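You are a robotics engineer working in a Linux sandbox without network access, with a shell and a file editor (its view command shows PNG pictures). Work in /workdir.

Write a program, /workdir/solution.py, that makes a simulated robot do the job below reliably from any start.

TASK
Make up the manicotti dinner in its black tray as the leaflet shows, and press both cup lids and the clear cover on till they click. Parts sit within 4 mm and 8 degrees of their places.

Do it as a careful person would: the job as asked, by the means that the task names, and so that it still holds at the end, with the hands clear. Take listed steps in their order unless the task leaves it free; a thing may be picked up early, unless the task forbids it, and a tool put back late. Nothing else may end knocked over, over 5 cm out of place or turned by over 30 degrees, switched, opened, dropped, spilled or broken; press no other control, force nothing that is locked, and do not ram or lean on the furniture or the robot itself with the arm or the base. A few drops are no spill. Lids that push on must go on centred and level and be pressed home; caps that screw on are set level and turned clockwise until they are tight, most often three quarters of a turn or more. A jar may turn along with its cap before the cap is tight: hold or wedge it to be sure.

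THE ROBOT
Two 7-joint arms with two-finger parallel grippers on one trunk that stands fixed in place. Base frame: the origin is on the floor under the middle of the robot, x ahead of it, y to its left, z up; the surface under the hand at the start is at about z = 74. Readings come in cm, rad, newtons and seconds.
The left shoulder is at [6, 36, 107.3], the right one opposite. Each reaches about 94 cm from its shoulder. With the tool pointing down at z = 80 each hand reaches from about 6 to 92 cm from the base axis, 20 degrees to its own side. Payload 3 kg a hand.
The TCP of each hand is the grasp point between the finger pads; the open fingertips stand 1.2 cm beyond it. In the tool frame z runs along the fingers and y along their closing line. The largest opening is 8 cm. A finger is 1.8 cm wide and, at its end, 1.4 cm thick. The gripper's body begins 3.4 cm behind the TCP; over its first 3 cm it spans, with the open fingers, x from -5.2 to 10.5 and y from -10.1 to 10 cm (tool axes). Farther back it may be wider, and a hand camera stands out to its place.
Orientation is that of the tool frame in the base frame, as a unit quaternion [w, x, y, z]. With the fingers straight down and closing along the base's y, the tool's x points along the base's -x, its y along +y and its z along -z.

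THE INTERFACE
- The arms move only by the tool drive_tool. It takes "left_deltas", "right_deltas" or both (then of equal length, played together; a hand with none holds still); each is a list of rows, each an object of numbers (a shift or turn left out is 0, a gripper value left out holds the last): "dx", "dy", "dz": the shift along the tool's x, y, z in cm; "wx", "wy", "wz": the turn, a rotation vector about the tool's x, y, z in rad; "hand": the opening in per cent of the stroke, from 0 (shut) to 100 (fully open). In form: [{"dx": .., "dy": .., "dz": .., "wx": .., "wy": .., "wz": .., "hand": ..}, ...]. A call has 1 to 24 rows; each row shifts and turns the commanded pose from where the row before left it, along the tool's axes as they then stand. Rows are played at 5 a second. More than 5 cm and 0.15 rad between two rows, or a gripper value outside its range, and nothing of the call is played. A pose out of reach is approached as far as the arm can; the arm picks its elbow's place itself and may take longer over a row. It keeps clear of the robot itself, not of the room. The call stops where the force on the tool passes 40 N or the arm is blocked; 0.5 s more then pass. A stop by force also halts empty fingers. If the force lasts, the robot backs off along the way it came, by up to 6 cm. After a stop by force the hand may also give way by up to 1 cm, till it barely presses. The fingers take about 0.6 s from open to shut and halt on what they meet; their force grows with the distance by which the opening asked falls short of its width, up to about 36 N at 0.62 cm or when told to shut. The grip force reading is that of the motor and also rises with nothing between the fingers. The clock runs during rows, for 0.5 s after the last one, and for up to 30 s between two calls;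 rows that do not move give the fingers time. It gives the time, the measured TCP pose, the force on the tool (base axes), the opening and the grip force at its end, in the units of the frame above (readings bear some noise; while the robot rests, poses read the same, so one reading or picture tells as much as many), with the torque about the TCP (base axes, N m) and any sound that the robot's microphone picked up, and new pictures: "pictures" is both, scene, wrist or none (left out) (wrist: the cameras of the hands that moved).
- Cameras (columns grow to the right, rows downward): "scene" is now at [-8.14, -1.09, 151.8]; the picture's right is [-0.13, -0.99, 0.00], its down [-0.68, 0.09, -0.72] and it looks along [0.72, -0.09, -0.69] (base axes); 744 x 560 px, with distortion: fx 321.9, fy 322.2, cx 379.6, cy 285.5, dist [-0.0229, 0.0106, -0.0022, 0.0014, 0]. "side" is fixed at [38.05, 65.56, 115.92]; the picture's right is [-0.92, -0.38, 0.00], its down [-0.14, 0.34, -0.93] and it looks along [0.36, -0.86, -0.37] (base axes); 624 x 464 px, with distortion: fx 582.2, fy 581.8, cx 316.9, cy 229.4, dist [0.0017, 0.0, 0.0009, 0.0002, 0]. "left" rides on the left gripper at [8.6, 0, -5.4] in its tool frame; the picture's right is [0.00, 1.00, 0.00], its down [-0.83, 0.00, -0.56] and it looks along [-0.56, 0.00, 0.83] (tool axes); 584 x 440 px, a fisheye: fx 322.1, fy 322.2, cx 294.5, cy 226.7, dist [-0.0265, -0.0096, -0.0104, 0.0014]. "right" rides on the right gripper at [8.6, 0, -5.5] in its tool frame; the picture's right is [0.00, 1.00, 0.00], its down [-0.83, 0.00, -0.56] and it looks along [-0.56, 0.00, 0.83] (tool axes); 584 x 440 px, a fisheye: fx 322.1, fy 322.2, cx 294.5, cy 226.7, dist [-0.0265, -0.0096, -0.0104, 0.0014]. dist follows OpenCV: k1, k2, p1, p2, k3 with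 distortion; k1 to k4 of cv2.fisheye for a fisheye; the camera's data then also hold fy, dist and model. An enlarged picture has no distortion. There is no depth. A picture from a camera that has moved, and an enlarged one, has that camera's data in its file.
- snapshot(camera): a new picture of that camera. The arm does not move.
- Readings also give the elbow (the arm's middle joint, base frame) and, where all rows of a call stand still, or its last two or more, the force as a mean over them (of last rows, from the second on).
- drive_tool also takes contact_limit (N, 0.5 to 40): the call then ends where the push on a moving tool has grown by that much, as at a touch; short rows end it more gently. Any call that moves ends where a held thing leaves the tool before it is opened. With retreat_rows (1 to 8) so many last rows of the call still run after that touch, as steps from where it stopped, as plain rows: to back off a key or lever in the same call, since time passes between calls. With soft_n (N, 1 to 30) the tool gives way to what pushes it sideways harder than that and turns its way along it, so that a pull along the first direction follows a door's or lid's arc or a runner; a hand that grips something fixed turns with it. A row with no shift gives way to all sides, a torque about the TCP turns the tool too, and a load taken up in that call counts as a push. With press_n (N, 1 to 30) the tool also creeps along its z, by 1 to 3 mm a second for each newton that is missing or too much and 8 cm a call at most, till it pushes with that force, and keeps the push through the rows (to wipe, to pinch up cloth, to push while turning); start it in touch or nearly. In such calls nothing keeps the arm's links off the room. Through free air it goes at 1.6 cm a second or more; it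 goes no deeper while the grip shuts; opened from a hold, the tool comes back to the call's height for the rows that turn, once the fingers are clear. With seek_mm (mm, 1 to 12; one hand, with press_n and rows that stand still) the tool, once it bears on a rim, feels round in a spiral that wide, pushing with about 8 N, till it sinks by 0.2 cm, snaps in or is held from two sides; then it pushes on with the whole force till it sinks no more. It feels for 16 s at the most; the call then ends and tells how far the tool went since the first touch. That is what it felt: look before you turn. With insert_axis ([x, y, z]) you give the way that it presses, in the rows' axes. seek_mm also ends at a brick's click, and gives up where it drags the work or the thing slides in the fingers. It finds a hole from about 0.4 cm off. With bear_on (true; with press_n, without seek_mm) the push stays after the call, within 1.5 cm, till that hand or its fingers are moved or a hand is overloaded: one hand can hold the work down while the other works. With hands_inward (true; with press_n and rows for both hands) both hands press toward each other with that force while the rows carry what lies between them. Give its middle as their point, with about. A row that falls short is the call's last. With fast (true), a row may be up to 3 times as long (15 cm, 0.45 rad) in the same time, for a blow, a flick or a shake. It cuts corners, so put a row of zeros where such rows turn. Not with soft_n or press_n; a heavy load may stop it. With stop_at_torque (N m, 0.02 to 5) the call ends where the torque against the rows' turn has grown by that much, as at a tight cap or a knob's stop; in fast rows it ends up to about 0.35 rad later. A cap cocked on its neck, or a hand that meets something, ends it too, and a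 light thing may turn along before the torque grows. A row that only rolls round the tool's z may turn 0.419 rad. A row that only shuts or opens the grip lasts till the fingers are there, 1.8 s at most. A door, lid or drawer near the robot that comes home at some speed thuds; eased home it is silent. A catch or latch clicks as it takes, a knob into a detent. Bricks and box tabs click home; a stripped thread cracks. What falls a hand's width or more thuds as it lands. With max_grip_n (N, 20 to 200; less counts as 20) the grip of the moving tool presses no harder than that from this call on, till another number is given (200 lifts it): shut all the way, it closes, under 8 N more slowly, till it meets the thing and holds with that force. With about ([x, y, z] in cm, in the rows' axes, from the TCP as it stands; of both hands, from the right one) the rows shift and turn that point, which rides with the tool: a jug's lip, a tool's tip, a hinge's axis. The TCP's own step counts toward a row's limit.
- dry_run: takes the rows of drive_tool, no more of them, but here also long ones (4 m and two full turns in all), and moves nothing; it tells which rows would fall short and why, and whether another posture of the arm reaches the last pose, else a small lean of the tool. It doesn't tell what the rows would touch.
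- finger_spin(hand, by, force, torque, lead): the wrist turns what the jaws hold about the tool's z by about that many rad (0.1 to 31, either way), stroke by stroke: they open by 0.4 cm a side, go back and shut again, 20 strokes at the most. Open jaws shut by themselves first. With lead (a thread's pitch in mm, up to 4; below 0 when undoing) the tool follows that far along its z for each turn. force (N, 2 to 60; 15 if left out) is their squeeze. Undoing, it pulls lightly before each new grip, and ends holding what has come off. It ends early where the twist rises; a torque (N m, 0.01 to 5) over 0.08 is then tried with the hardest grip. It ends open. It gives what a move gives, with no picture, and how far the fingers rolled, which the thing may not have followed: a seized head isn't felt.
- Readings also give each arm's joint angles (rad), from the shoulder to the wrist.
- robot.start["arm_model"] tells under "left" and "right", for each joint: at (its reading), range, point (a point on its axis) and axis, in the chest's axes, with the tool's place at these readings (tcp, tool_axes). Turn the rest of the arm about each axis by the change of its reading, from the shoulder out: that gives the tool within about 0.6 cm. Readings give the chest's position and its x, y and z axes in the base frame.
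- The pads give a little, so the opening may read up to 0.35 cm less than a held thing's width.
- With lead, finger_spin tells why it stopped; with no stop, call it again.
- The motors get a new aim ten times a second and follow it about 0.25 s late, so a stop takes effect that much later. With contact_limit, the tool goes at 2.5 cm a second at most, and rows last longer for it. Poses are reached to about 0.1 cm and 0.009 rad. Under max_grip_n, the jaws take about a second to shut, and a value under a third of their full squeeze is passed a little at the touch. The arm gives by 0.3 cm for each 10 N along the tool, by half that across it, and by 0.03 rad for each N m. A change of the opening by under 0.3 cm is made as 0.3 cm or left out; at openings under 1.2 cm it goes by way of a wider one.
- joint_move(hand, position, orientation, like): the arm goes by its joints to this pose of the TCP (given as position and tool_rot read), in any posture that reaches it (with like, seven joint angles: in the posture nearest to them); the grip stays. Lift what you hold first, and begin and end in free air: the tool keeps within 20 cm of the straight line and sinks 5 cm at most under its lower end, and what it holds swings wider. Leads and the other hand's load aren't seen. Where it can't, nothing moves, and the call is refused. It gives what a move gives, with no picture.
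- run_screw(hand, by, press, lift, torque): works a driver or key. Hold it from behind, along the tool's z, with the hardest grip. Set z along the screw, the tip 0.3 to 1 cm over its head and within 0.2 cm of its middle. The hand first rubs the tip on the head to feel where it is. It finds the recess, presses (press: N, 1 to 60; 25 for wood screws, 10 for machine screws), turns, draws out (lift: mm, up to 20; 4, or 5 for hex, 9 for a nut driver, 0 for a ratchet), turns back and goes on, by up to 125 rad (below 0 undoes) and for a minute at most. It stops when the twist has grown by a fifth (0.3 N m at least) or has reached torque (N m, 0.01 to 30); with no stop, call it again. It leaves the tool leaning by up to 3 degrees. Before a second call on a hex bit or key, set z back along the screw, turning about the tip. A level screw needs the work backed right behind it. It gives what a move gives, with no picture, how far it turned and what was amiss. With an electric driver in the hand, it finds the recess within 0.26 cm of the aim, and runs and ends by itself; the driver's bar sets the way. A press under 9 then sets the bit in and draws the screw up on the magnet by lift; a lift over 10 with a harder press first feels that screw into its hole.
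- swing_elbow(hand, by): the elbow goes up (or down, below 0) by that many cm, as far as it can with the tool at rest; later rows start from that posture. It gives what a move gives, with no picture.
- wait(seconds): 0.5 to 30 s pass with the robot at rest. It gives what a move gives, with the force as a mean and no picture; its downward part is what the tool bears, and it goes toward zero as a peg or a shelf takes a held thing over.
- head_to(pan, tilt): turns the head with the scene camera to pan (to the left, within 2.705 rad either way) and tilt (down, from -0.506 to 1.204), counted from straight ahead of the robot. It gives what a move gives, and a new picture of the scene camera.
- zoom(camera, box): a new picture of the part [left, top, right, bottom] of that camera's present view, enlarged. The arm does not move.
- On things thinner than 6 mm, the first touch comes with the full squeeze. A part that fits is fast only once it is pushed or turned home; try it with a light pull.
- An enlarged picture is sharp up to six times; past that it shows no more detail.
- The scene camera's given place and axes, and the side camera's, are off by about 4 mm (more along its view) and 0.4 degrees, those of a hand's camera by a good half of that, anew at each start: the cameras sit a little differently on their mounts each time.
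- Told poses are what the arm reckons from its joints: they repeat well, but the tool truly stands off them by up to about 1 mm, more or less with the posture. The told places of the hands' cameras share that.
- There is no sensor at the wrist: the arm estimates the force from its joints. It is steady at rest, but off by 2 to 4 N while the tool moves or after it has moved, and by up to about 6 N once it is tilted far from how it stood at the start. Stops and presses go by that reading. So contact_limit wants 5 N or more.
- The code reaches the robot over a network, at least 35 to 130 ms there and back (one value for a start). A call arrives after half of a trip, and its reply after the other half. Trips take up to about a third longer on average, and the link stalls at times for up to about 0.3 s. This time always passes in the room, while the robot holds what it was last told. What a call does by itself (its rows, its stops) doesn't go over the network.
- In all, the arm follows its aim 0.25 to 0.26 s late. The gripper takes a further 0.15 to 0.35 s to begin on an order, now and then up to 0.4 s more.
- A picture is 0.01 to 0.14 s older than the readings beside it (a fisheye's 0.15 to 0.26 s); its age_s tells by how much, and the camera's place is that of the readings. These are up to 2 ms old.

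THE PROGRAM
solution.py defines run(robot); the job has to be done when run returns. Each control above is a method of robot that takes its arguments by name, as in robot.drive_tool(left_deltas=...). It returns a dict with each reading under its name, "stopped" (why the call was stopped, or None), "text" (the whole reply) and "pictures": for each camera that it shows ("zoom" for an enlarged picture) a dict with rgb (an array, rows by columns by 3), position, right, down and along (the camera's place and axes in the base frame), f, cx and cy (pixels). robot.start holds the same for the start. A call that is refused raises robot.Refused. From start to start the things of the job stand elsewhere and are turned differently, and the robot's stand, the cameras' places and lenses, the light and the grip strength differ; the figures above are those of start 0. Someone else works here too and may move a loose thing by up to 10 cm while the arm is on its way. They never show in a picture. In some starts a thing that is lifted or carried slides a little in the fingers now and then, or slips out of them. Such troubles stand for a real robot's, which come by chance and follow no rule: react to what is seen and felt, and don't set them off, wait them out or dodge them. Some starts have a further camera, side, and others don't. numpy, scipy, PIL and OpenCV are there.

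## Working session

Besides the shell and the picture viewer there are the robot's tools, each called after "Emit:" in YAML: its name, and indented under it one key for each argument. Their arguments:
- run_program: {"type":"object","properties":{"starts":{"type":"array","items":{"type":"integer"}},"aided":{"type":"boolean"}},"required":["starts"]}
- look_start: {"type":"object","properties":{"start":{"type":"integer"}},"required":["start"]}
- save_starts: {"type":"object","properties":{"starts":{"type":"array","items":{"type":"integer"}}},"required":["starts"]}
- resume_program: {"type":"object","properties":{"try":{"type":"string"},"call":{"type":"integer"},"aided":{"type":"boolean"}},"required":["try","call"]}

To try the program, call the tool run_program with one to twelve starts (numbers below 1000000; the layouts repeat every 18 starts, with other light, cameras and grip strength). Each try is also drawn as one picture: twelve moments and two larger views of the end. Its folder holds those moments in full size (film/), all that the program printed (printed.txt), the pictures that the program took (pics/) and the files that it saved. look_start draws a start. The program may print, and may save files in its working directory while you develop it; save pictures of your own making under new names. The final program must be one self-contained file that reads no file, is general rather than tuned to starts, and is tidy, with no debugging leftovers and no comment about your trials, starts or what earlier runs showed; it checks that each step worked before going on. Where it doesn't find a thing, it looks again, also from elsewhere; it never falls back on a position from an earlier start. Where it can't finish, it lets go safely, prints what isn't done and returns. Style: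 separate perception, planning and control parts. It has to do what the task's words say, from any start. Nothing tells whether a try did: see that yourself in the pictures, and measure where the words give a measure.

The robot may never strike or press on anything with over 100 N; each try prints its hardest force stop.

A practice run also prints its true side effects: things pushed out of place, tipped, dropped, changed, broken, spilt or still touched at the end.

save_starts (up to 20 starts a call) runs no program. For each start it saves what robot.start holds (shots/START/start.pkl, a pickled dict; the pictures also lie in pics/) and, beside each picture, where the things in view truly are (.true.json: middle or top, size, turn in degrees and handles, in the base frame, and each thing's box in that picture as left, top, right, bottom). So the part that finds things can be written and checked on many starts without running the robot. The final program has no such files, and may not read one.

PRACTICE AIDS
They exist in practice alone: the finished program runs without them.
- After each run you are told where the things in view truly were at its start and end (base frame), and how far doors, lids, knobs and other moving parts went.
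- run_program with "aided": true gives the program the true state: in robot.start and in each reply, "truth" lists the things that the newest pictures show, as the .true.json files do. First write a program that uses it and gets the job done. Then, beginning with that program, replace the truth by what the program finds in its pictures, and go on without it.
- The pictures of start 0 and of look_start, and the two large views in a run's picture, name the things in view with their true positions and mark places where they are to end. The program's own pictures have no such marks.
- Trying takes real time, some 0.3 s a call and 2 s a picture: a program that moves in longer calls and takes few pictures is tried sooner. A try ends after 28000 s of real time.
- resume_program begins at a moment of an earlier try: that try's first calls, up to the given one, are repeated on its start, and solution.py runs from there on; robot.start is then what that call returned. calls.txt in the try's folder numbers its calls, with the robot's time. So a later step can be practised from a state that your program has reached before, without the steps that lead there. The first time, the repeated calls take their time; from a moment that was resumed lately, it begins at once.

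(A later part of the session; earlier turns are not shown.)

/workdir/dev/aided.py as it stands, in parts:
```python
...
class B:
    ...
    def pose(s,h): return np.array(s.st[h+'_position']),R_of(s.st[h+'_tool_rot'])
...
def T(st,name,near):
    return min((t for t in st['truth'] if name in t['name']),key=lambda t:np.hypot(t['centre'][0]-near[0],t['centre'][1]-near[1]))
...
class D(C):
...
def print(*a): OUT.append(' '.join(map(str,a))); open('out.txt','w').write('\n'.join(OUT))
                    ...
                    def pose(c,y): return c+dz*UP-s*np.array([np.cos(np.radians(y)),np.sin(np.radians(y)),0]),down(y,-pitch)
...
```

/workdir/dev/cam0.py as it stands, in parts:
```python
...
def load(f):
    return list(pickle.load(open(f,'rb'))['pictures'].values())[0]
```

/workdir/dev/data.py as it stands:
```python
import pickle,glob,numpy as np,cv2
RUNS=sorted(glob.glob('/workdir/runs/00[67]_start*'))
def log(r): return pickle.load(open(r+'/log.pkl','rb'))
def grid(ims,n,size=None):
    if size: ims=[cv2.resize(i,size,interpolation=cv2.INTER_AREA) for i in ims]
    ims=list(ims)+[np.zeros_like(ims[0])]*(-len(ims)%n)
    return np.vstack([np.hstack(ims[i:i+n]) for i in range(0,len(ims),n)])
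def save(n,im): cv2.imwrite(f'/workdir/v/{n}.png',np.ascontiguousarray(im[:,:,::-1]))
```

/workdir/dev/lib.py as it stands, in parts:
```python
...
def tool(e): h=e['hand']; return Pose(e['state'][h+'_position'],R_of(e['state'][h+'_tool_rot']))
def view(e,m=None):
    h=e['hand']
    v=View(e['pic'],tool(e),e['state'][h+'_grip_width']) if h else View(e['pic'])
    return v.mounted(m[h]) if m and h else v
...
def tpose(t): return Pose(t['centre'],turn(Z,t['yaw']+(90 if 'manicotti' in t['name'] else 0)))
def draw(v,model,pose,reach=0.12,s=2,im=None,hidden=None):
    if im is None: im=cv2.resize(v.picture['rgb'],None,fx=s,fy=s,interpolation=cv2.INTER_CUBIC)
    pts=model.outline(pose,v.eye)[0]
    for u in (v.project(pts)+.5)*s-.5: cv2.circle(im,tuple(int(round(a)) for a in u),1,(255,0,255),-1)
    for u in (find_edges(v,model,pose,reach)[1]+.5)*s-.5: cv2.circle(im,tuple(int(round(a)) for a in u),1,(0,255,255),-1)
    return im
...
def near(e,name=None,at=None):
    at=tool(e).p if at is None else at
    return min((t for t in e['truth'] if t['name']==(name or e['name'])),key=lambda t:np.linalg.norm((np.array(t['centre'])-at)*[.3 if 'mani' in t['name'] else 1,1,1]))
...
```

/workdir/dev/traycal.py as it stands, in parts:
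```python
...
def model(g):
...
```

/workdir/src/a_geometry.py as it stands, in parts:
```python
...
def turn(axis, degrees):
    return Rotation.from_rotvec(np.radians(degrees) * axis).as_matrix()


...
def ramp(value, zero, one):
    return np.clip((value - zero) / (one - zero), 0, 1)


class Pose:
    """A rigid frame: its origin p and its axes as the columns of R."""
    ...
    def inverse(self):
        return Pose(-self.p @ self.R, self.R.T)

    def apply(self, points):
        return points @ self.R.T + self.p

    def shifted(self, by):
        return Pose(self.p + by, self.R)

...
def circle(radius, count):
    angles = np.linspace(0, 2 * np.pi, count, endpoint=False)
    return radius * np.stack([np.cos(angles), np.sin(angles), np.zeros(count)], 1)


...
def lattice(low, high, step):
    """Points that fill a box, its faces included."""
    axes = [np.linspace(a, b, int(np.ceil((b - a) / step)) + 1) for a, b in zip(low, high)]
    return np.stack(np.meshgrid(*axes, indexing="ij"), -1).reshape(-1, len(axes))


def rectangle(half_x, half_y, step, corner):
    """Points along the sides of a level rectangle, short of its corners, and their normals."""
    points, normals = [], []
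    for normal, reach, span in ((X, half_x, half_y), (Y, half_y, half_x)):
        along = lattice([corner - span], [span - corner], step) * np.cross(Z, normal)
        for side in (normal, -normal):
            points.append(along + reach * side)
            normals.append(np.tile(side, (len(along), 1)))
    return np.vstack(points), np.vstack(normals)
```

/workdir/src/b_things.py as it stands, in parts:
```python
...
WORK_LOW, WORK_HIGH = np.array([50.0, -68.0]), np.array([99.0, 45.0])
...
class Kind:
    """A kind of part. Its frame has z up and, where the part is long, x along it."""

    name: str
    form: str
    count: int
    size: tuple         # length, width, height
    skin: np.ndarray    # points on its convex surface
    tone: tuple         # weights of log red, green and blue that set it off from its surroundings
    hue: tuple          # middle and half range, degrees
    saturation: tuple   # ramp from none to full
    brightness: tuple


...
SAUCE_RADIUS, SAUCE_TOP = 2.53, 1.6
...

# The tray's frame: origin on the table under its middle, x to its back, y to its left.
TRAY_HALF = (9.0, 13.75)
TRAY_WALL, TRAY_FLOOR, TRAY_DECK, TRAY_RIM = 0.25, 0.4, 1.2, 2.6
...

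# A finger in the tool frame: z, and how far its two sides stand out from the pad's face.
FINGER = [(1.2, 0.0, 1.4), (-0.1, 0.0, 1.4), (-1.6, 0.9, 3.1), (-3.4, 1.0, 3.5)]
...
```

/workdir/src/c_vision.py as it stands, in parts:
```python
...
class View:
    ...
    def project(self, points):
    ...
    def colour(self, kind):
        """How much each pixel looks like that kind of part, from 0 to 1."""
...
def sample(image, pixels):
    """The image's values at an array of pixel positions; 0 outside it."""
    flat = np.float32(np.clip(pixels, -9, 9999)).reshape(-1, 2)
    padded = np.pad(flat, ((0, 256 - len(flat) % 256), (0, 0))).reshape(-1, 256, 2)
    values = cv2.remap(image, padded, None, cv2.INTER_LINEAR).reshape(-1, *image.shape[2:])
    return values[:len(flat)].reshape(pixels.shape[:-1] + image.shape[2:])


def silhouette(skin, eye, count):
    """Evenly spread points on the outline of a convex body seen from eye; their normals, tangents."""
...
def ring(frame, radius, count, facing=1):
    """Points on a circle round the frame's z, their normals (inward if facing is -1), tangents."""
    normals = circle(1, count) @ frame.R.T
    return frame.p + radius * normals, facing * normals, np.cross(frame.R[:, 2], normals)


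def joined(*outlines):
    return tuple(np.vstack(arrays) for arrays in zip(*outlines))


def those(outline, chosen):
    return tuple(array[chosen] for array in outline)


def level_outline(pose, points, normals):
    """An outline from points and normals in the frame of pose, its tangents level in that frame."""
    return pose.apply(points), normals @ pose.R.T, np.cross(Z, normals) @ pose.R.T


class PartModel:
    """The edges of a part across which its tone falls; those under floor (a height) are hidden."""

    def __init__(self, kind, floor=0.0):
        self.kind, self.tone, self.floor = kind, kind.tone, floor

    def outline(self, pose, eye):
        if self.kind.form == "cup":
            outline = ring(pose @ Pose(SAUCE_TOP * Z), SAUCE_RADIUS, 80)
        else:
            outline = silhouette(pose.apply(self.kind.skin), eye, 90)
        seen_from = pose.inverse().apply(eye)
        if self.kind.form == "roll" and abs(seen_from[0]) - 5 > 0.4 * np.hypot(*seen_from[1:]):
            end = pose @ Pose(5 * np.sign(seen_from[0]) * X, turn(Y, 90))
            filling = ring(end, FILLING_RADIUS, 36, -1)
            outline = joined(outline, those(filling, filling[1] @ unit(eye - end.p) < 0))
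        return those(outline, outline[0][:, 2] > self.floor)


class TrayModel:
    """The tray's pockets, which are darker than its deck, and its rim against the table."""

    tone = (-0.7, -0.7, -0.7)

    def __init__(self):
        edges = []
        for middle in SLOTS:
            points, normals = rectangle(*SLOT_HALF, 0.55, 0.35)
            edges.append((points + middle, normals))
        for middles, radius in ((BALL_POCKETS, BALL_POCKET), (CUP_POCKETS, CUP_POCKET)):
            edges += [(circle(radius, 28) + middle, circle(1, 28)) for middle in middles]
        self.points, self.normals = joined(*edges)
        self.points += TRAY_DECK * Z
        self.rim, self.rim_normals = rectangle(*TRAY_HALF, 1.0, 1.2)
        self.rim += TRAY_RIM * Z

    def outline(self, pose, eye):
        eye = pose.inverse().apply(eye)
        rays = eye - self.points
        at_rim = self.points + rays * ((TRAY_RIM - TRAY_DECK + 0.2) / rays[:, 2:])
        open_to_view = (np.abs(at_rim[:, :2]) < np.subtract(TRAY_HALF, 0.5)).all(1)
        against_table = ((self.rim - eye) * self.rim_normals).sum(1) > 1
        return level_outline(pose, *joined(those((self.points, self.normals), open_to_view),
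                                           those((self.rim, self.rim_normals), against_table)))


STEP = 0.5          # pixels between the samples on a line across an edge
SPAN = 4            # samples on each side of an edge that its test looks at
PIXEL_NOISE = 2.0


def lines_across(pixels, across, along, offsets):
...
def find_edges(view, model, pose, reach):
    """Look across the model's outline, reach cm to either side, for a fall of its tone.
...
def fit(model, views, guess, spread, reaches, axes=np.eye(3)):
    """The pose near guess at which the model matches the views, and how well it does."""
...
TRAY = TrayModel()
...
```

View /workdir/v/b.png

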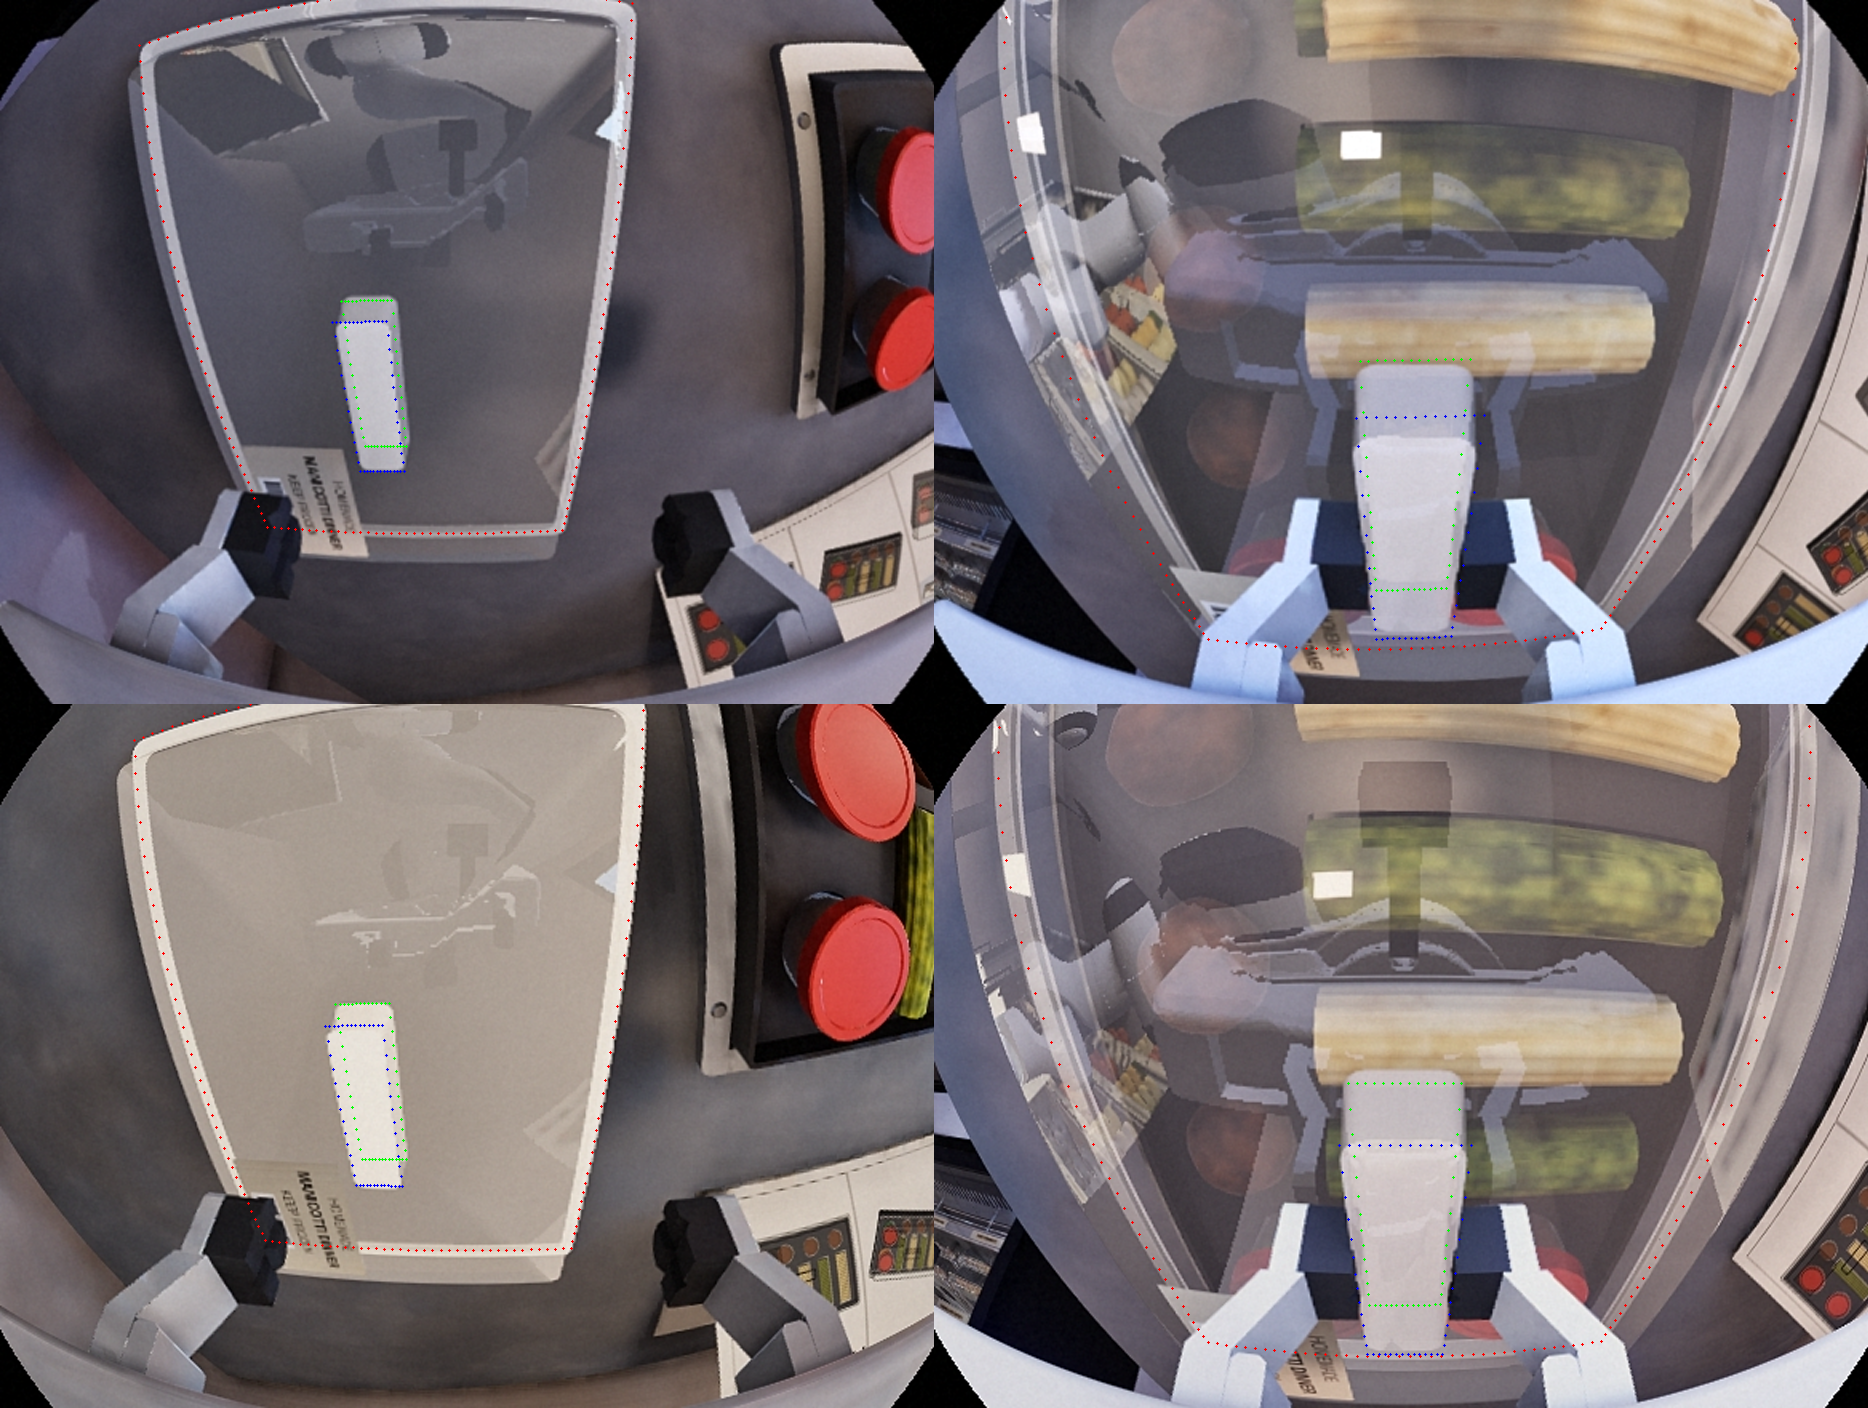

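```bash
cd /workdir && export OPENBLAS_NUM_THREADS=1 && python - <<'E'
s=open('src/b_things.py').read()
s=s.replace('''# The tray's frame''','''# The cover's frame: origin in the middle of its lower edge, x along it toward the label.
COVER_HALF, COVER_FLANGE, COVER_BAND = (14.15, 9.4), 0.7, 0.6
DOME_HALF, DOME_TOP = (13.5, 8.75), 3.8
HANDLE_HALF, HANDLE_TOP = (3.5, 0.9), 5.3
LABEL_LOW, LABEL_HIGH = (7.5, -8.0), (12.5, -3.5)
HANDLE = slab(HANDLE_HALF, 0.35, DOME_TOP, HANDLE_TOP)
SHELL = np.vstack([slab(COVER_HALF, 0.9, 0, COVER_FLANGE), slab(DOME_HALF, 0.7, DOME_TOP)])
COVER = Kind("cover", "cover", 1, (28.3, 18.8, 5.3), SHELL, (0.8, 0.7, 0.3))

# The tray's frame''')
s=s.replace('''    hue: tuple          # middle and half range, degrees
    saturation: tuple   # ramp from none to full
    brightness: tuple
''','''    hue: tuple = ()         # middle and half range, degrees
    saturation: tuple = ()  # ramp from none to full
    brightness: tuple = ()
''')
s=s.replace('''# A finger in the tool''','''TRAY_BODY = slab(TRAY_HALF, 0.5, 0.8, TRAY_RIM)
BOARD_COLOUR = Kind("board", "board", 1, (), None, (), (204, 14), (0.35, 0.5), (70, 120))

# A finger in the tool''')
open('src/b_things.py','w').write(s)
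s=open('src/a_geometry.py').read()
s=s.replace('''def rectangle(''','''def slab(half, corner, *heights):
    """Points round a rectangle with rounded corners, at each of the heights."""
    arc = circle(corner, 16) @ turn(Z, 11.25).T
    return np.vstack([arc + np.sign(arc) * [half[0] - corner, half[1] - corner, 0] + z * Z for z in heights])


def rectangle(''')
open('src/a_geometry.py','w').write(s)
s=open('src/c_vision.py').read()
s=s.replace('''        return those(outline, outline[0][:, 2] > self.floor)
''','''        return those(outline, outline[0][:, 2] > self.floor)

    def image(self, view):
        return view.colour(self.kind)

    def probes(self, pose, eye):
        if self.kind.form == "cup":
            return filled(*ring(pose @ Pose(SAUCE_TOP * Z), SAUCE_RADIUS, 40)[:2], 0.45)
        return filled(*silhouette(pose.apply(self.kind.skin), eye, 40)[:2], 0.45)


class CoverModel:
    """The cover's outline, its white flange and its handle, all lighter than what is around."""

    tone = COVER.tone

    def outline(self, pose, eye):
        points, normals = rectangle(*np.subtract(COVER_HALF, COVER_BAND), 1.0, 1.5)
        flange = level_outline(pose, points + COVER_FLANGE * Z, -normals)
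        return joined(silhouette(pose.apply(SHELL), eye, 110), silhouette(pose.apply(HANDLE), eye, 70),
                      those(flange, ((eye - flange[0]) * flange[1]).sum(1) > 0))

    def image(self, view):
        return view.tone(self.tone)

    def probes(self, pose, eye):
        flange = rectangle(*np.subtract(COVER_HALF, COVER_BAND / 2), 1.0, 1.0)[0] + COVER_FLANGE * Z
        handle = lattice([-3, -0.5, HANDLE_TOP], [3, 0.5, HANDLE_TOP], 0.5)
        points, normals, _ = silhouette(pose.apply(SHELL), eye, 90)
        return pose.apply(np.vstack([flange, handle])), points + 0.8 * normals
''')
s=s.replace('''                                           those((self.rim, self.rim_normals), against_table)))
''','''                                           those((self.rim, self.rim_normals), against_table)))

    def image(self, view):
        return view.tone(self.tone)

    def probes(self, pose, eye):
        return filled(*silhouette(pose.apply(TRAY_BODY), eye, 90)[:2], 0.7)
''')
s=s.replace('''class PartModel:''','''def filled(points, normals, margin):
    """Points inside an outline, and points margin outside it."""
    middle, inner = points.mean(0), points - 0.6 * margin * normals
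    return np.vstack([middle + share * (inner - middle) for share in (1, 0.6)]), points + margin * normals


class PartModel:''')
s+='''

CELL = 0.3


def search(view, model, middle, half, yaws):
    """Match the model at each yaw and each place within half of middle, at middle's height.

    Gives the local best matches as (score, pose), the best first.
    """
    probes = []
    for yaw in yaws:
        sets = model.probes(Pose(middle, turn(Z, yaw)), view.eye)
        rays = [points - view.eye for points in sets]
        level = [view.eye + ray * (middle[2] - view.eye[2]) / ray[:, 2:] for ray in rays]
        probes.append([np.rint((points - middle)[:, :2] / CELL).astype(int) for points in level])
    rim = max(np.abs(cells).max() for pair in probes for cells in pair)
    counts = np.rint(np.broadcast_to(half, 2) / CELL).astype(int) + rim
    grid = np.stack(np.meshgrid(*[np.arange(-n, n + 1) * CELL for n in counts], 0.0, indexing="ij"), -1)
    grid = grid[:, :, 0] + middle
    pixels = view.project(grid)
    seen = sample(view.clear, pixels)
    top = cv2.GaussianBlur(sample(model.image(view), pixels) * seen, (0, 0), 0.6)
    seen = cv2.GaussianBlur(seen, (0, 0), 0.6)
    scores = []
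    for pair in probes:
        means = []
        for cells in pair:
            kernel = np.zeros((2 * rim + 1, 2 * rim + 1), np.float32)
            np.add.at(kernel, tuple((cells + rim).T), 1 / len(cells))
            share = cv2.filter2D(seen, -1, kernel)
            means.append((cv2.filter2D(top, -1, kernel) / np.maximum(share, 1e-3), share))
        (inside, share), (outside, _) = means
        scores.append(((inside - outside) * ramp(share, 0.2, 0.7))[rim:-rim, rim:-rim])
    best, yaw_index = np.max(scores, 0), np.argmax(scores, 0)
    peaks = np.argwhere((best >= cv2.dilate(best, np.ones((7, 7)))) & (best > 0.1))
    return sorted(((best[i, j], Pose(grid[i + rim, j + rim], turn(Z, yaws[yaw_index[i, j]]))) for i, j in peaks),
                  key=lambda match: -match[0])
'''
open('src/c_vision.py','w').write(s)
E
cat > /tmp/a.py <<'E'
exec(open('dev/lib.py').read())
mid=np.append((WORK_LOW+WORK_HIGH)/2,74); half=(WORK_HIGH-WORK_LOW)/2
for r in RUNS:
    L=log(r); v=view(L[0]); Zs=[view(e) for e in L[1:4]]; t0=time.time()
    m=search(v,TRAY,mid,half,range(-90,90,6)); out=[]
    for fl in(0,180):
        out.append(fit(TRAY,Zs,m[0][1]@Pose(R=turn(Z,fl)),[1,1,.3,1e-4,1e-4,.05],(1.5,1,.6,.3,.2)))
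    tr=max(out,key=lambda o:o[1])[0]
    c=search(v,CoverModel(),mid,half,range(-90,90,5)); tc=[t for t in L[0]['truth'] if 'cover' in t['name']][0]
    cf,q=fit(CoverModel(),Zs,c[0][1],[1,1,.3,1e-4,1e-4,.05],(1.5,1,.6,.3,.2))
    en=[]
    for fl in (0,180):
        P=cf@Pose(R=turn(Z,fl)); g=lattice([*LABEL_LOW,DOME_TOP],[*LABEL_HIGH,DOME_TOP],0.1); en.append(sample(Zs[2].tone((.33,.33,.33)),Zs[2].project(P.apply(g))).std())
    print(r[-7:],'tray %.2f %.2f'%(m[0][0],m[1][0]),m[0][1].p[:2],tr.p,'%.1f q %.2f %.2f'%(tr.yaw,out[0][1],out[1][1]),'| cover %.2f %.2f'%(c[0][0],c[1][0]),(cf.p-tc['centre'])[:2],'%.1f q %.2f'%(cf.yaw-tc['yaw'],q),np.round(en,3),'%.1fs'%(time.time()-t0))
E
timeout 300 python /tmp/a.py
```

```text
_start1 tray 2.60 2.03 [ 78.7 -13.9] [ 78.062 -13.729  74.328] -0.0 q 1.00 0.31 | cover 1.12 0.90 [0.605 0.218] 0.2 q 0.60 [0.182 0.033] 2.3s
_start2 tray 2.07 1.71 [ 77.2 -14.8] [ 77.694 -14.832  73.2  ] -0.5 q 0.95 0.30 | cover 1.34 1.19 [24.118 34.334] -94.5 q 0.30 [0.026 0.   ] 2.4s
_start3 tray 2.62 2.02 [ 77.8 -13.6] [ 77.659 -13.683  73.914] -0.1 q 1.00 0.31 | cover 1.24 0.97 [28.059 28.12 ] -82.2 q 0.34 [0.057 0.   ] 2.3s
_start4 tray 2.19 1.78 [ 77.2 -13.9] [ 77.382 -14.066  73.396] 0.1 q 0.94 0.29 | cover 1.18 1.18 [-0.342  0.007] 0.1 q 0.62 [0.281 0.03 ] 2.2s
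_start5 tray 2.24 1.84 [ 77.5 -12.7] [ 77.981 -12.922  73.317] 0.2 q 0.99 0.33 | cover 1.32 1.14 [21.243 30.993] -92.8 q 0.29 [0.493 0.   ] 2.3s
_start6 tray 2.24 1.81 [ 77.8 -13.3] [ 77.773 -13.194  73.704] -0.2 q 0.98 0.31 | cover 1.01 0.96 [25.929 30.503] -83.6 q 0.31 [0.371 0.   ] 2.3s
start10 tray 2.45 1.99 [ 78.4 -13.3] [ 77.722 -13.028  74.392] 0.2 q 0.99 0.32 | cover 1.10 1.07 [0.486 0.832] 0.3 q 0.53 [0.214 0.032] 2.3s
start11 tray 2.40 1.90 [ 78.4 -14.2] [ 77.178 -13.935  74.914] 0.4 q 0.99 0.35 | cover 1.00 0.95 [-25.007  29.211] -85.4 q 0.16 [0.388 0.   ] 2.3s
start12 tray 2.45 1.92 [ 78.1 -14.8] [ 77.446 -14.692  74.412] -0.0 q 0.99 0.34 | cover 0.99 0.99 [26.035 23.613] 81.1 q 0.21 [0.   0.22] 2.3s
start13 tray 2.35 1.96 [ 78.1 -14.5] [ 77.519 -14.27   74.331] -0.1 q 1.00 0.33 | cover 1.37 1.17 [-0.14 -0.35] 0.0 q 0.60 [0.154 0.008] 2.3s
_start2 tray 2.07 1.70 [ 77.2 -14.8] [ 77.658 -14.835  73.227] -0.5 q 0.94 0.33 | cover 1.33 1.19 [24.105 34.373] -94.5 q 0.30 [0.028 0.   ] 2.2s
_start7 tray 2.43 1.90 [ 77.5 -13.6] [ 77.018 -13.402  74.187] 0.1 q 1.00 0.30 | cover 1.57 1.39 [18.782 33.034] -111.0 q 0.25 [0.061 0.   ] 2.3s
_start8 tray 2.32 1.85 [ 77.5 -13.6] [ 78.109 -13.689  73.067] -0.0 q 0.99 0.28 | cover 1.25 1.07 [0.172 0.483] -0.2 q 0.54 [0.224 0.027] 2.2s
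_start9 tray 1.87 1.57 [ 77.5 -13.9] [ 77.688 -13.935  73.586] -0.2 q 0.98 0.29 | cover 1.48 1.23 [-0.244  0.193] -0.3 q 0.56 [0.157 0.008] 2.5s
```

```bash
cd /workdir && export OPENBLAS_NUM_THREADS=1 && python - <<'E'
s=open('src/c_vision.py').read()
s=s.replace('''        return pose.apply(np.vstack([flange, handle])), points + 0.8 * normals
''','''        dome = rectangle(9.0, 4.5, 1.0, 0.0)[0] + DOME_TOP * Z
        return pose.apply(np.vstack([flange, handle])), np.vstack([points + 0.8 * normals, pose.apply(dome)])
''')
open('src/c_vision.py','w').write(s)
E
cat > /tmp/a.py <<'E'
exec(open('dev/lib.py').read())
from scipy.optimize import minimize
D=[]
for r in RUNS[:10]:
    L=log(r); tray,m=MOUNT[r]
    for e in L:
        if e.get('name')=='dome cover' and e['tag'] in('look1','look2','gripped'):
            t=near(e); D.append((e['tag'],view(e,m),tpose(t).shifted(-2.6*Z)))
md=CoverModel(); import collections
def setp(x):
    global SHELL,HANDLE,COVER_BAND,COVER_FLANGE
    SHELL=np.vstack([slab((x[0],x[1]),.9,0,x[2]),slab((x[3],x[4]),.7,x[5])]); HANDLE=slab((x[6],x[7]),.35,x[8],x[9]); COVER_FLANGE=x[2]; COVER_BAND=x[10]
x=np.array([14.15,9.4,.7,13.5,8.75,3.8,3.5,.9,3.8,5.3,.6])
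for it in range(3):
    setp(x); A=np.zeros((11,11)); B=np.zeros(11); Q=[]
    for tag,v,P in D:
        setp(x); f,q=fit(md,[v],P,[.3,.3,.1,.003,.003,.03],(.5,.3,.2,.12)); Q.append(q)
        pts,hits,ac,w,_=find_edges(v,md,f,.25 if it<2 else .15); base=v.project(f.apply(pts)); d=((hits-base)*ac).sum(1)
        g=lambda E:((v.project(f.apply(pts+0.01*E))-base)*ac).sum(1)/0.01
        a=abs(pts); h=(a[:,:1]<4)&(a[:,1:2]<2); z=pts[:,2:]; sx=X*np.sign(pts[:,:1]); sy=Y*np.sign(pts[:,1:2])
        band=~h&(abs(z-x[2])<1e-6)&(a[:,:1]<14.15-x[10]+.01)&(a[:,1:2]<9.4-x[10]+.01); up=np.clip((z-x[2])/(x[5]-x[2]),0,1)*~h; lo=(1-up)*~h*~band; hu=(z-x[8])/(x[9]-x[8])
        S=[g(sx*lo),g(sy*lo),g(Z*(1-up)*~h*(z>.1)),g(sx*up),g(sy*up),g(Z*up),g(sx*h),g(sy*h),g(Z*h*(1-hu)),g(Z*h*hu),g(-(sx*(a[:,:1]>14.15-x[10]-.01)+sy*(a[:,1:2]>9.4-x[10]-.01))*band)]
        J=np.stack(S+[g(X+0*pts),g(Y+0*pts),g(Z+0*pts),g(np.cross(Z,pts))],1); W=w/(1+(d/1.5)**2); H=J.T*W@J/4; b=J.T*W@d/4; pr=np.array([.15,.15,.08,.1])**-2
        H[11:,11:]+=np.diag(pr); b[11:14]+=pr[:3]*(f.R.T@(P.p-f.p)); Hi=np.linalg.inv(H[11:,11:]); A+=H[:11,:11]-H[:11,11:]@Hi@H[11:,:11]; B+=b[:11]-H[:11,11:]@Hi@b[11:]
    x=x+np.linalg.solve(A+np.eye(11)*30,B); print(x,np.mean(Q))
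setp(x); ims=[]
for tag,v,P in D[9:12]+D[27:30]:
    f,q=fit(md,[v],P,[.3,.3,.1,.003,.003,.03],(.5,.3,.2,.12)); ims.append(draw(v,md,f,s=2))
save('b',grid(ims,3,(660,497)))
E
timeout 300 python /tmp/a.py
```

```text
[14.356  9.502  0.577 13.535  8.789  3.625  3.569  0.925  3.571  5.164  0.479] 0.5428962025150273
[14.386  9.655  0.576 13.387  8.771  3.553  3.58   0.932  3.49   5.13   0.473] 0.5813697617735518
[14.379  9.652  0.596 13.262  8.728  3.549  3.579  0.935  3.451  5.121  0.484] 0.6182095936129166
```

View /workdir/v/b.png

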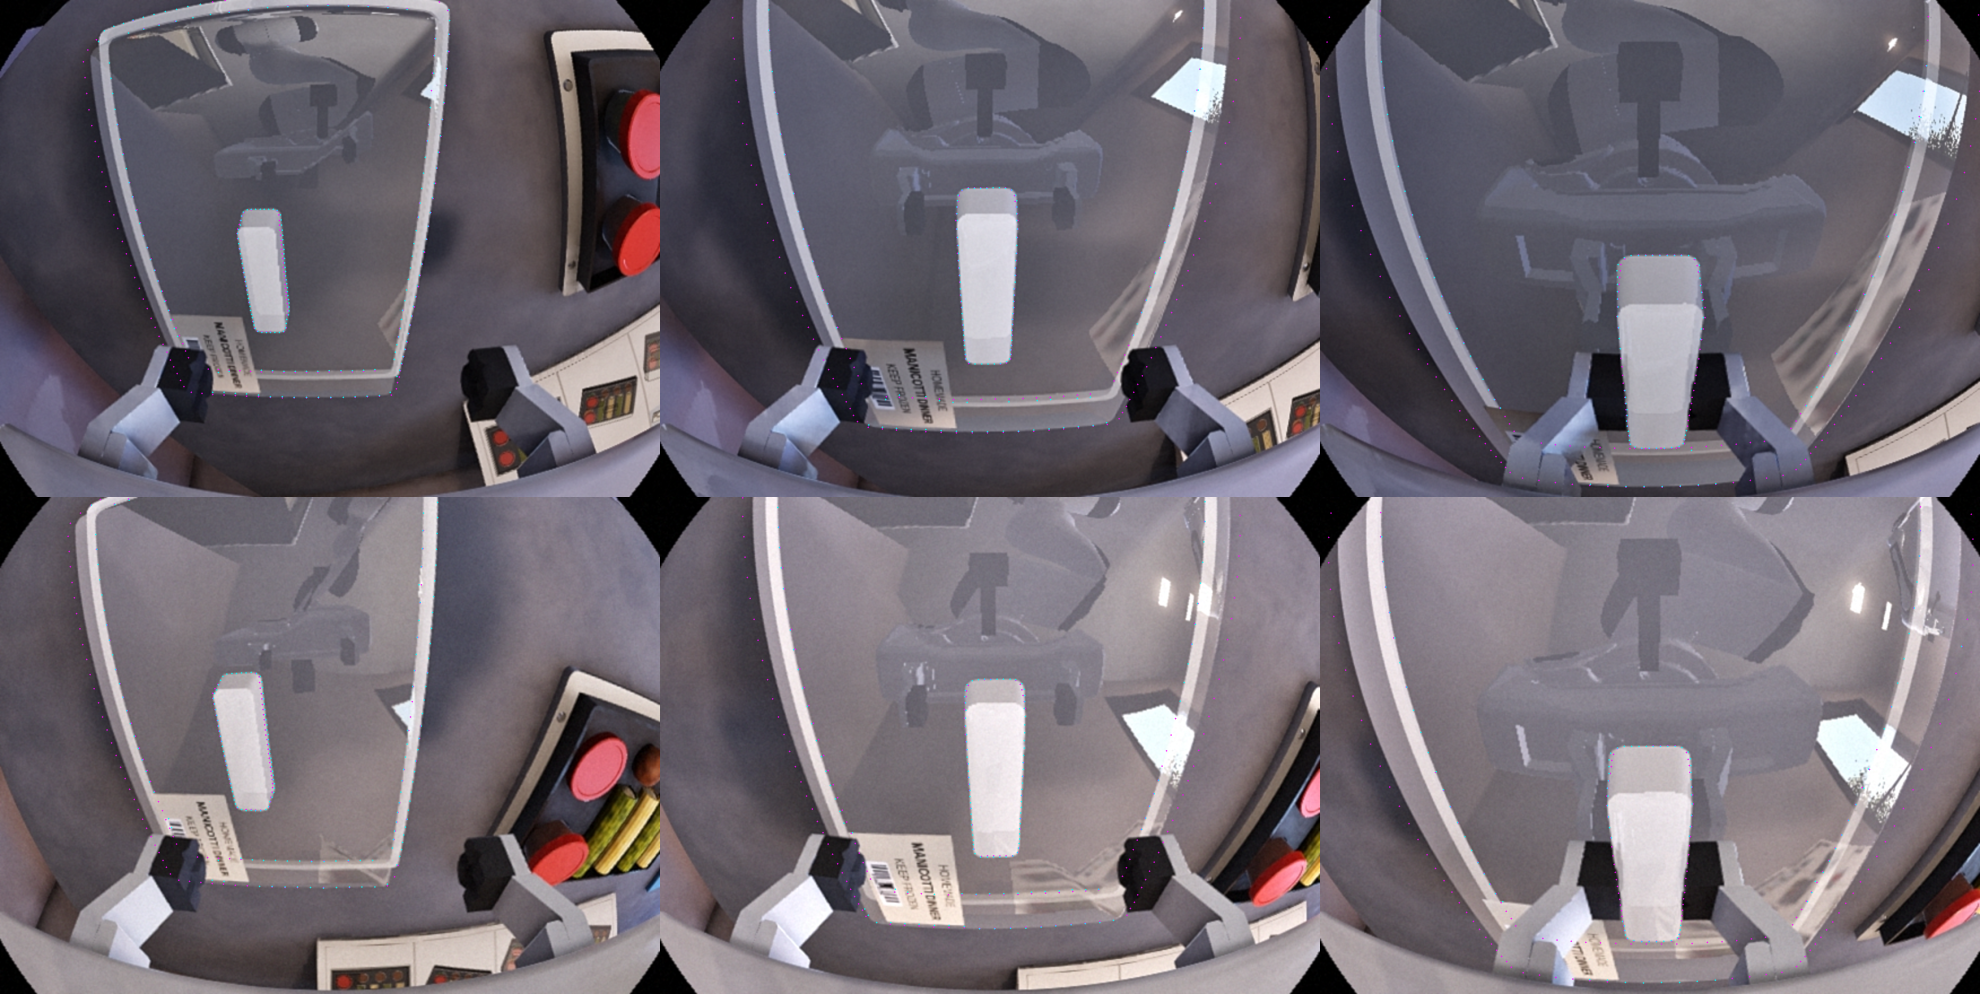

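```bash
cd /workdir && export OPENBLAS_NUM_THREADS=1 && python - <<'E'
s=open('src/c_vision.py').read()
a=s.index("        points, normals = rectangle(*np.subtract(COVER_HALF, COVER_BAND), 1.0, 1.5)"); b=s.index("    def image(self, view):\n        return view.tone(self.tone)\n\n    def probes(self, pose, eye):\n        flange")
s=s[:a]+'''        points, normals = rectangle(*COVER_HALF, 1.0, 1.5)
        points, normals = those((points + COVER_FLANGE * Z, normals),
                                ((points - pose.inverse().apply(eye)) * normals).sum(1) > 1)
        return joined(silhouette(pose.apply(SHELL), eye, 80), silhouette(pose.apply(HANDLE), eye, 70),
                      level_outline(pose, points, normals),
                      level_outline(pose, points - COVER_BAND * normals, -normals))

'''+s[b:]
open('src/c_vision.py','w').write(s)
s=open('/tmp/a.py').read()
s=s.replace("x=np.array([14.15,9.4,.7,13.5,8.75,3.8,3.5,.9,3.8,5.3,.6])","x=np.array([14.35,9.6,.6,13.1,8.35,3.6,3.55,.92,3.6,5.2,.7])").replace("global SHELL,","global COVER_HALF,SHELL,").replace("COVER_BAND=x[10]","COVER_BAND=x[10]; COVER_HALF=tuple(x[:2])").replace("14.15-x[10]","x[0]-x[10]").replace("9.4-x[10]","x[1]-x[10]").replace("*~h*~band","*~h").replace("range(3)","range(5)").replace(".25 if it<2",".3 if it<3")
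s=s.replace("band=~h&(abs(z-x[2])<1e-6)&","band=~h&(abs(z-x[2])<1e-4)&")
open('/tmp/a.py','w').write(s)
E
timeout 300 python /tmp/a.py
```

```text
[14.257  9.576  0.722 13.131  8.258  3.598  3.563  0.929  3.522  5.181  0.735] 0.6384172922924979
[14.234  9.548  0.78  13.134  8.252  3.585  3.556  0.931  3.492  5.179  0.743] 0.7707429364671783
[14.231  9.522  0.823 13.121  8.25   3.587  3.553  0.932  3.474  5.18   0.742] 0.7878372486685273
[14.235  9.494  0.866 13.07   8.241  3.602  3.557  0.935  3.465  5.169  0.736] 0.8067167509662937
[14.243  9.471  0.899 13.02   8.231  3.619  3.56   0.936  3.459  5.164  0.73 ] 0.8310507159366534
```

View /workdir/v/b.png

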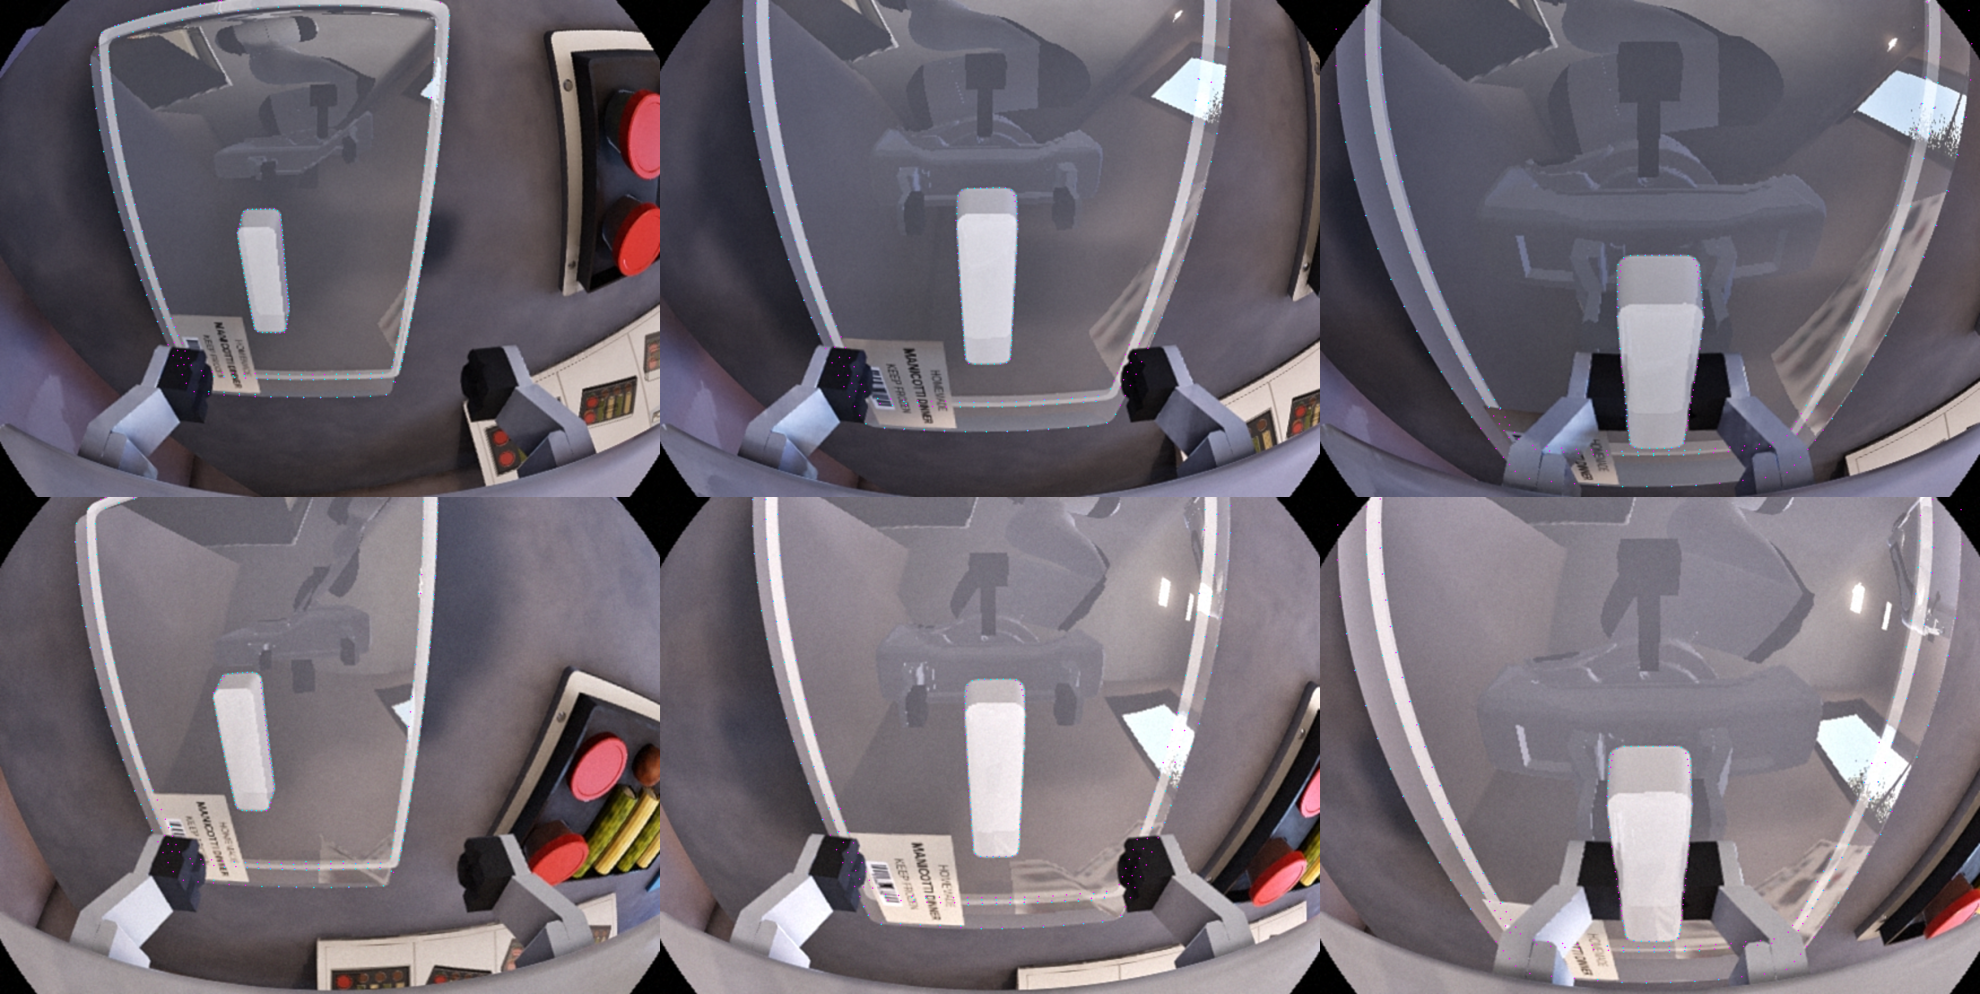

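```bash
cd /workdir && export OPENBLAS_NUM_THREADS=1 && cat > /tmp/a.py <<'E'
exec(open('dev/lib.py').read())
D={'left':[],'right':[]}
for r in RUNS[6:]:
    for e in log(r):
        h=e['hand']
        if not h: continue
        T=tool(e); az=np.degrees(np.arctan2(T.p[1]-(36 if h=='left' else -36),T.p[0]-6)); yaw=np.degrees(np.arctan2(-T.R[0,1],T.R[1,1]))
        D[h].append([yaw,az,*np.degrees(e['state'][h+'_joint angles'])])
for h in D:
    a=np.array(D[h]); A=np.c_[a[:,:2],np.ones(len(a))]; c=np.linalg.lstsq(A,a[:,8],rcond=None)[0]; print(h,c,np.percentile(A@c-a[:,8],[0,5,95,100]),'\n',a.min(0),'\n',a.max(0))
s=pickle.load(open('shots/0/start.pkl','rb')); print([j['range'] for j in s['arm_model']['left']['joints']] if 'joints' in s['arm_model']['left'] else s['arm_model']['left']); print([k for k in s if k not in('pictures',)])
E
python /tmp/a.py; sed -n 1,12p runs/007_start9/calls.txt | cut -c1-200; grep -h heard runs/005_start0/printed.txt | cut -c1-250 | head -3
```

```text
left [ 0.964 -1.252 -5.979] [-5.887 -4.855  4.881 10.087] 
 [-50.321 -35.289  11.975  17.876 -21.085  53.973 -10.772  15.527 -16.501] 
 [ 11.488  -2.446  46.524  69.385  16.673 129.374  18.678  74.886  38.274]
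right [-0.937  1.02   3.167] [-10.784  -6.576   3.698   6.767] 
 [-90.662 -10.275 -16.673  21.429 -26.012  34.893 -20.626  18.793 -24.924] 
 [ 40.261  49.606  50.077  72.193  20.225 131.207  14.381  70.588 105.424]
{'at': [0.29967, -0.16092, 0.111, 2.43194, 0.02339, 0.86952, 0.39392], 'range': [[-2.86234, 2.86234], [-1.72788, 1.72788], [-2.86234, 2.86234], [0.10472, 3.03687], [-2.86234, 2.86234], [-0.57596, 3.12414], [-3.64774, 2.07694]], 'point': [[6.0, 36.0, 0.0], [6.0, 36.0, 0.0], [1.16, 37.5, 31.19], [8.62, 34.23, 32.51], [40.55, 20.74, 14.04], [40.55, 20.74, 14.04], [48.68, 17.36, 3.34]], 'axis': [[0.0, 0.0, -1.0], [0.2952, 0.9554, 0.0], [0.1531, -0.0473, -0.9871], [0.3979, 0.9173, 0.0178], [-0.7055, 0.2936, 0.6451], [0.3841, 0.9233, -0.0001], [-0.0001, 0.0002, 1.0]], 'slides': [False, False, False, False, False, False, False], 'tcp': [48.68, 17.36, -6.66], 'tool_axes': [[-1.0, 0.0003, -0.0001], [0.0003, 1.0, -0.0002], [0.0001, -0.0002, -1.0]]}
['stopped', 'text', 'time_s', 'left_position', 'left_tool_rot', 'left_wrist_force', 'left_ft_torque', 'left_grip_width', 'left_grasp_force', 'left_joint angles', 'left_elbow', 'right_position', 'right_tool_rot', 'right_wrist_force', 'right_ft_torque', 'right_grip_width', 'right_grasp_force', 'right_joint angles', 'right_elbow', 'chest position', 'chest axes', 'head pan, tilt', 'arm_model']
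1 1.2 s head_to
2 1.9 s drive_tool
3 3.9 s drive_tool
4 4.6 s drive_tool
5 7.2 s drive_tool
6 7.3 s snapshot
7 7.3 s zoom
8 7.4 s zoom
9 7.5 s zoom
10 11.3 s drive_tool
11 11.4 s snapshot
12 13.3 s drive_tool
press 20 [73.47, -23.48, 79.6] [0.003, 0.0, 1.0, 0.001] [-4.9, 0.1, 19.6] 0.0 27.5 ['heard: snap']
held press 20 [81.81, -23.49, 78.59] [0.007, 0.001, 1.0, 0.001] [-2.0, -1.2, 20.8] 5.75 17.0 ['heard: snap']
held press 28 [77.72, -13.93, 80.8] [0.002, 0.707, 0.707, 0.001] [-6.9, -3.1, 28.2] 1.77 21.1 ['heard: snap']
```

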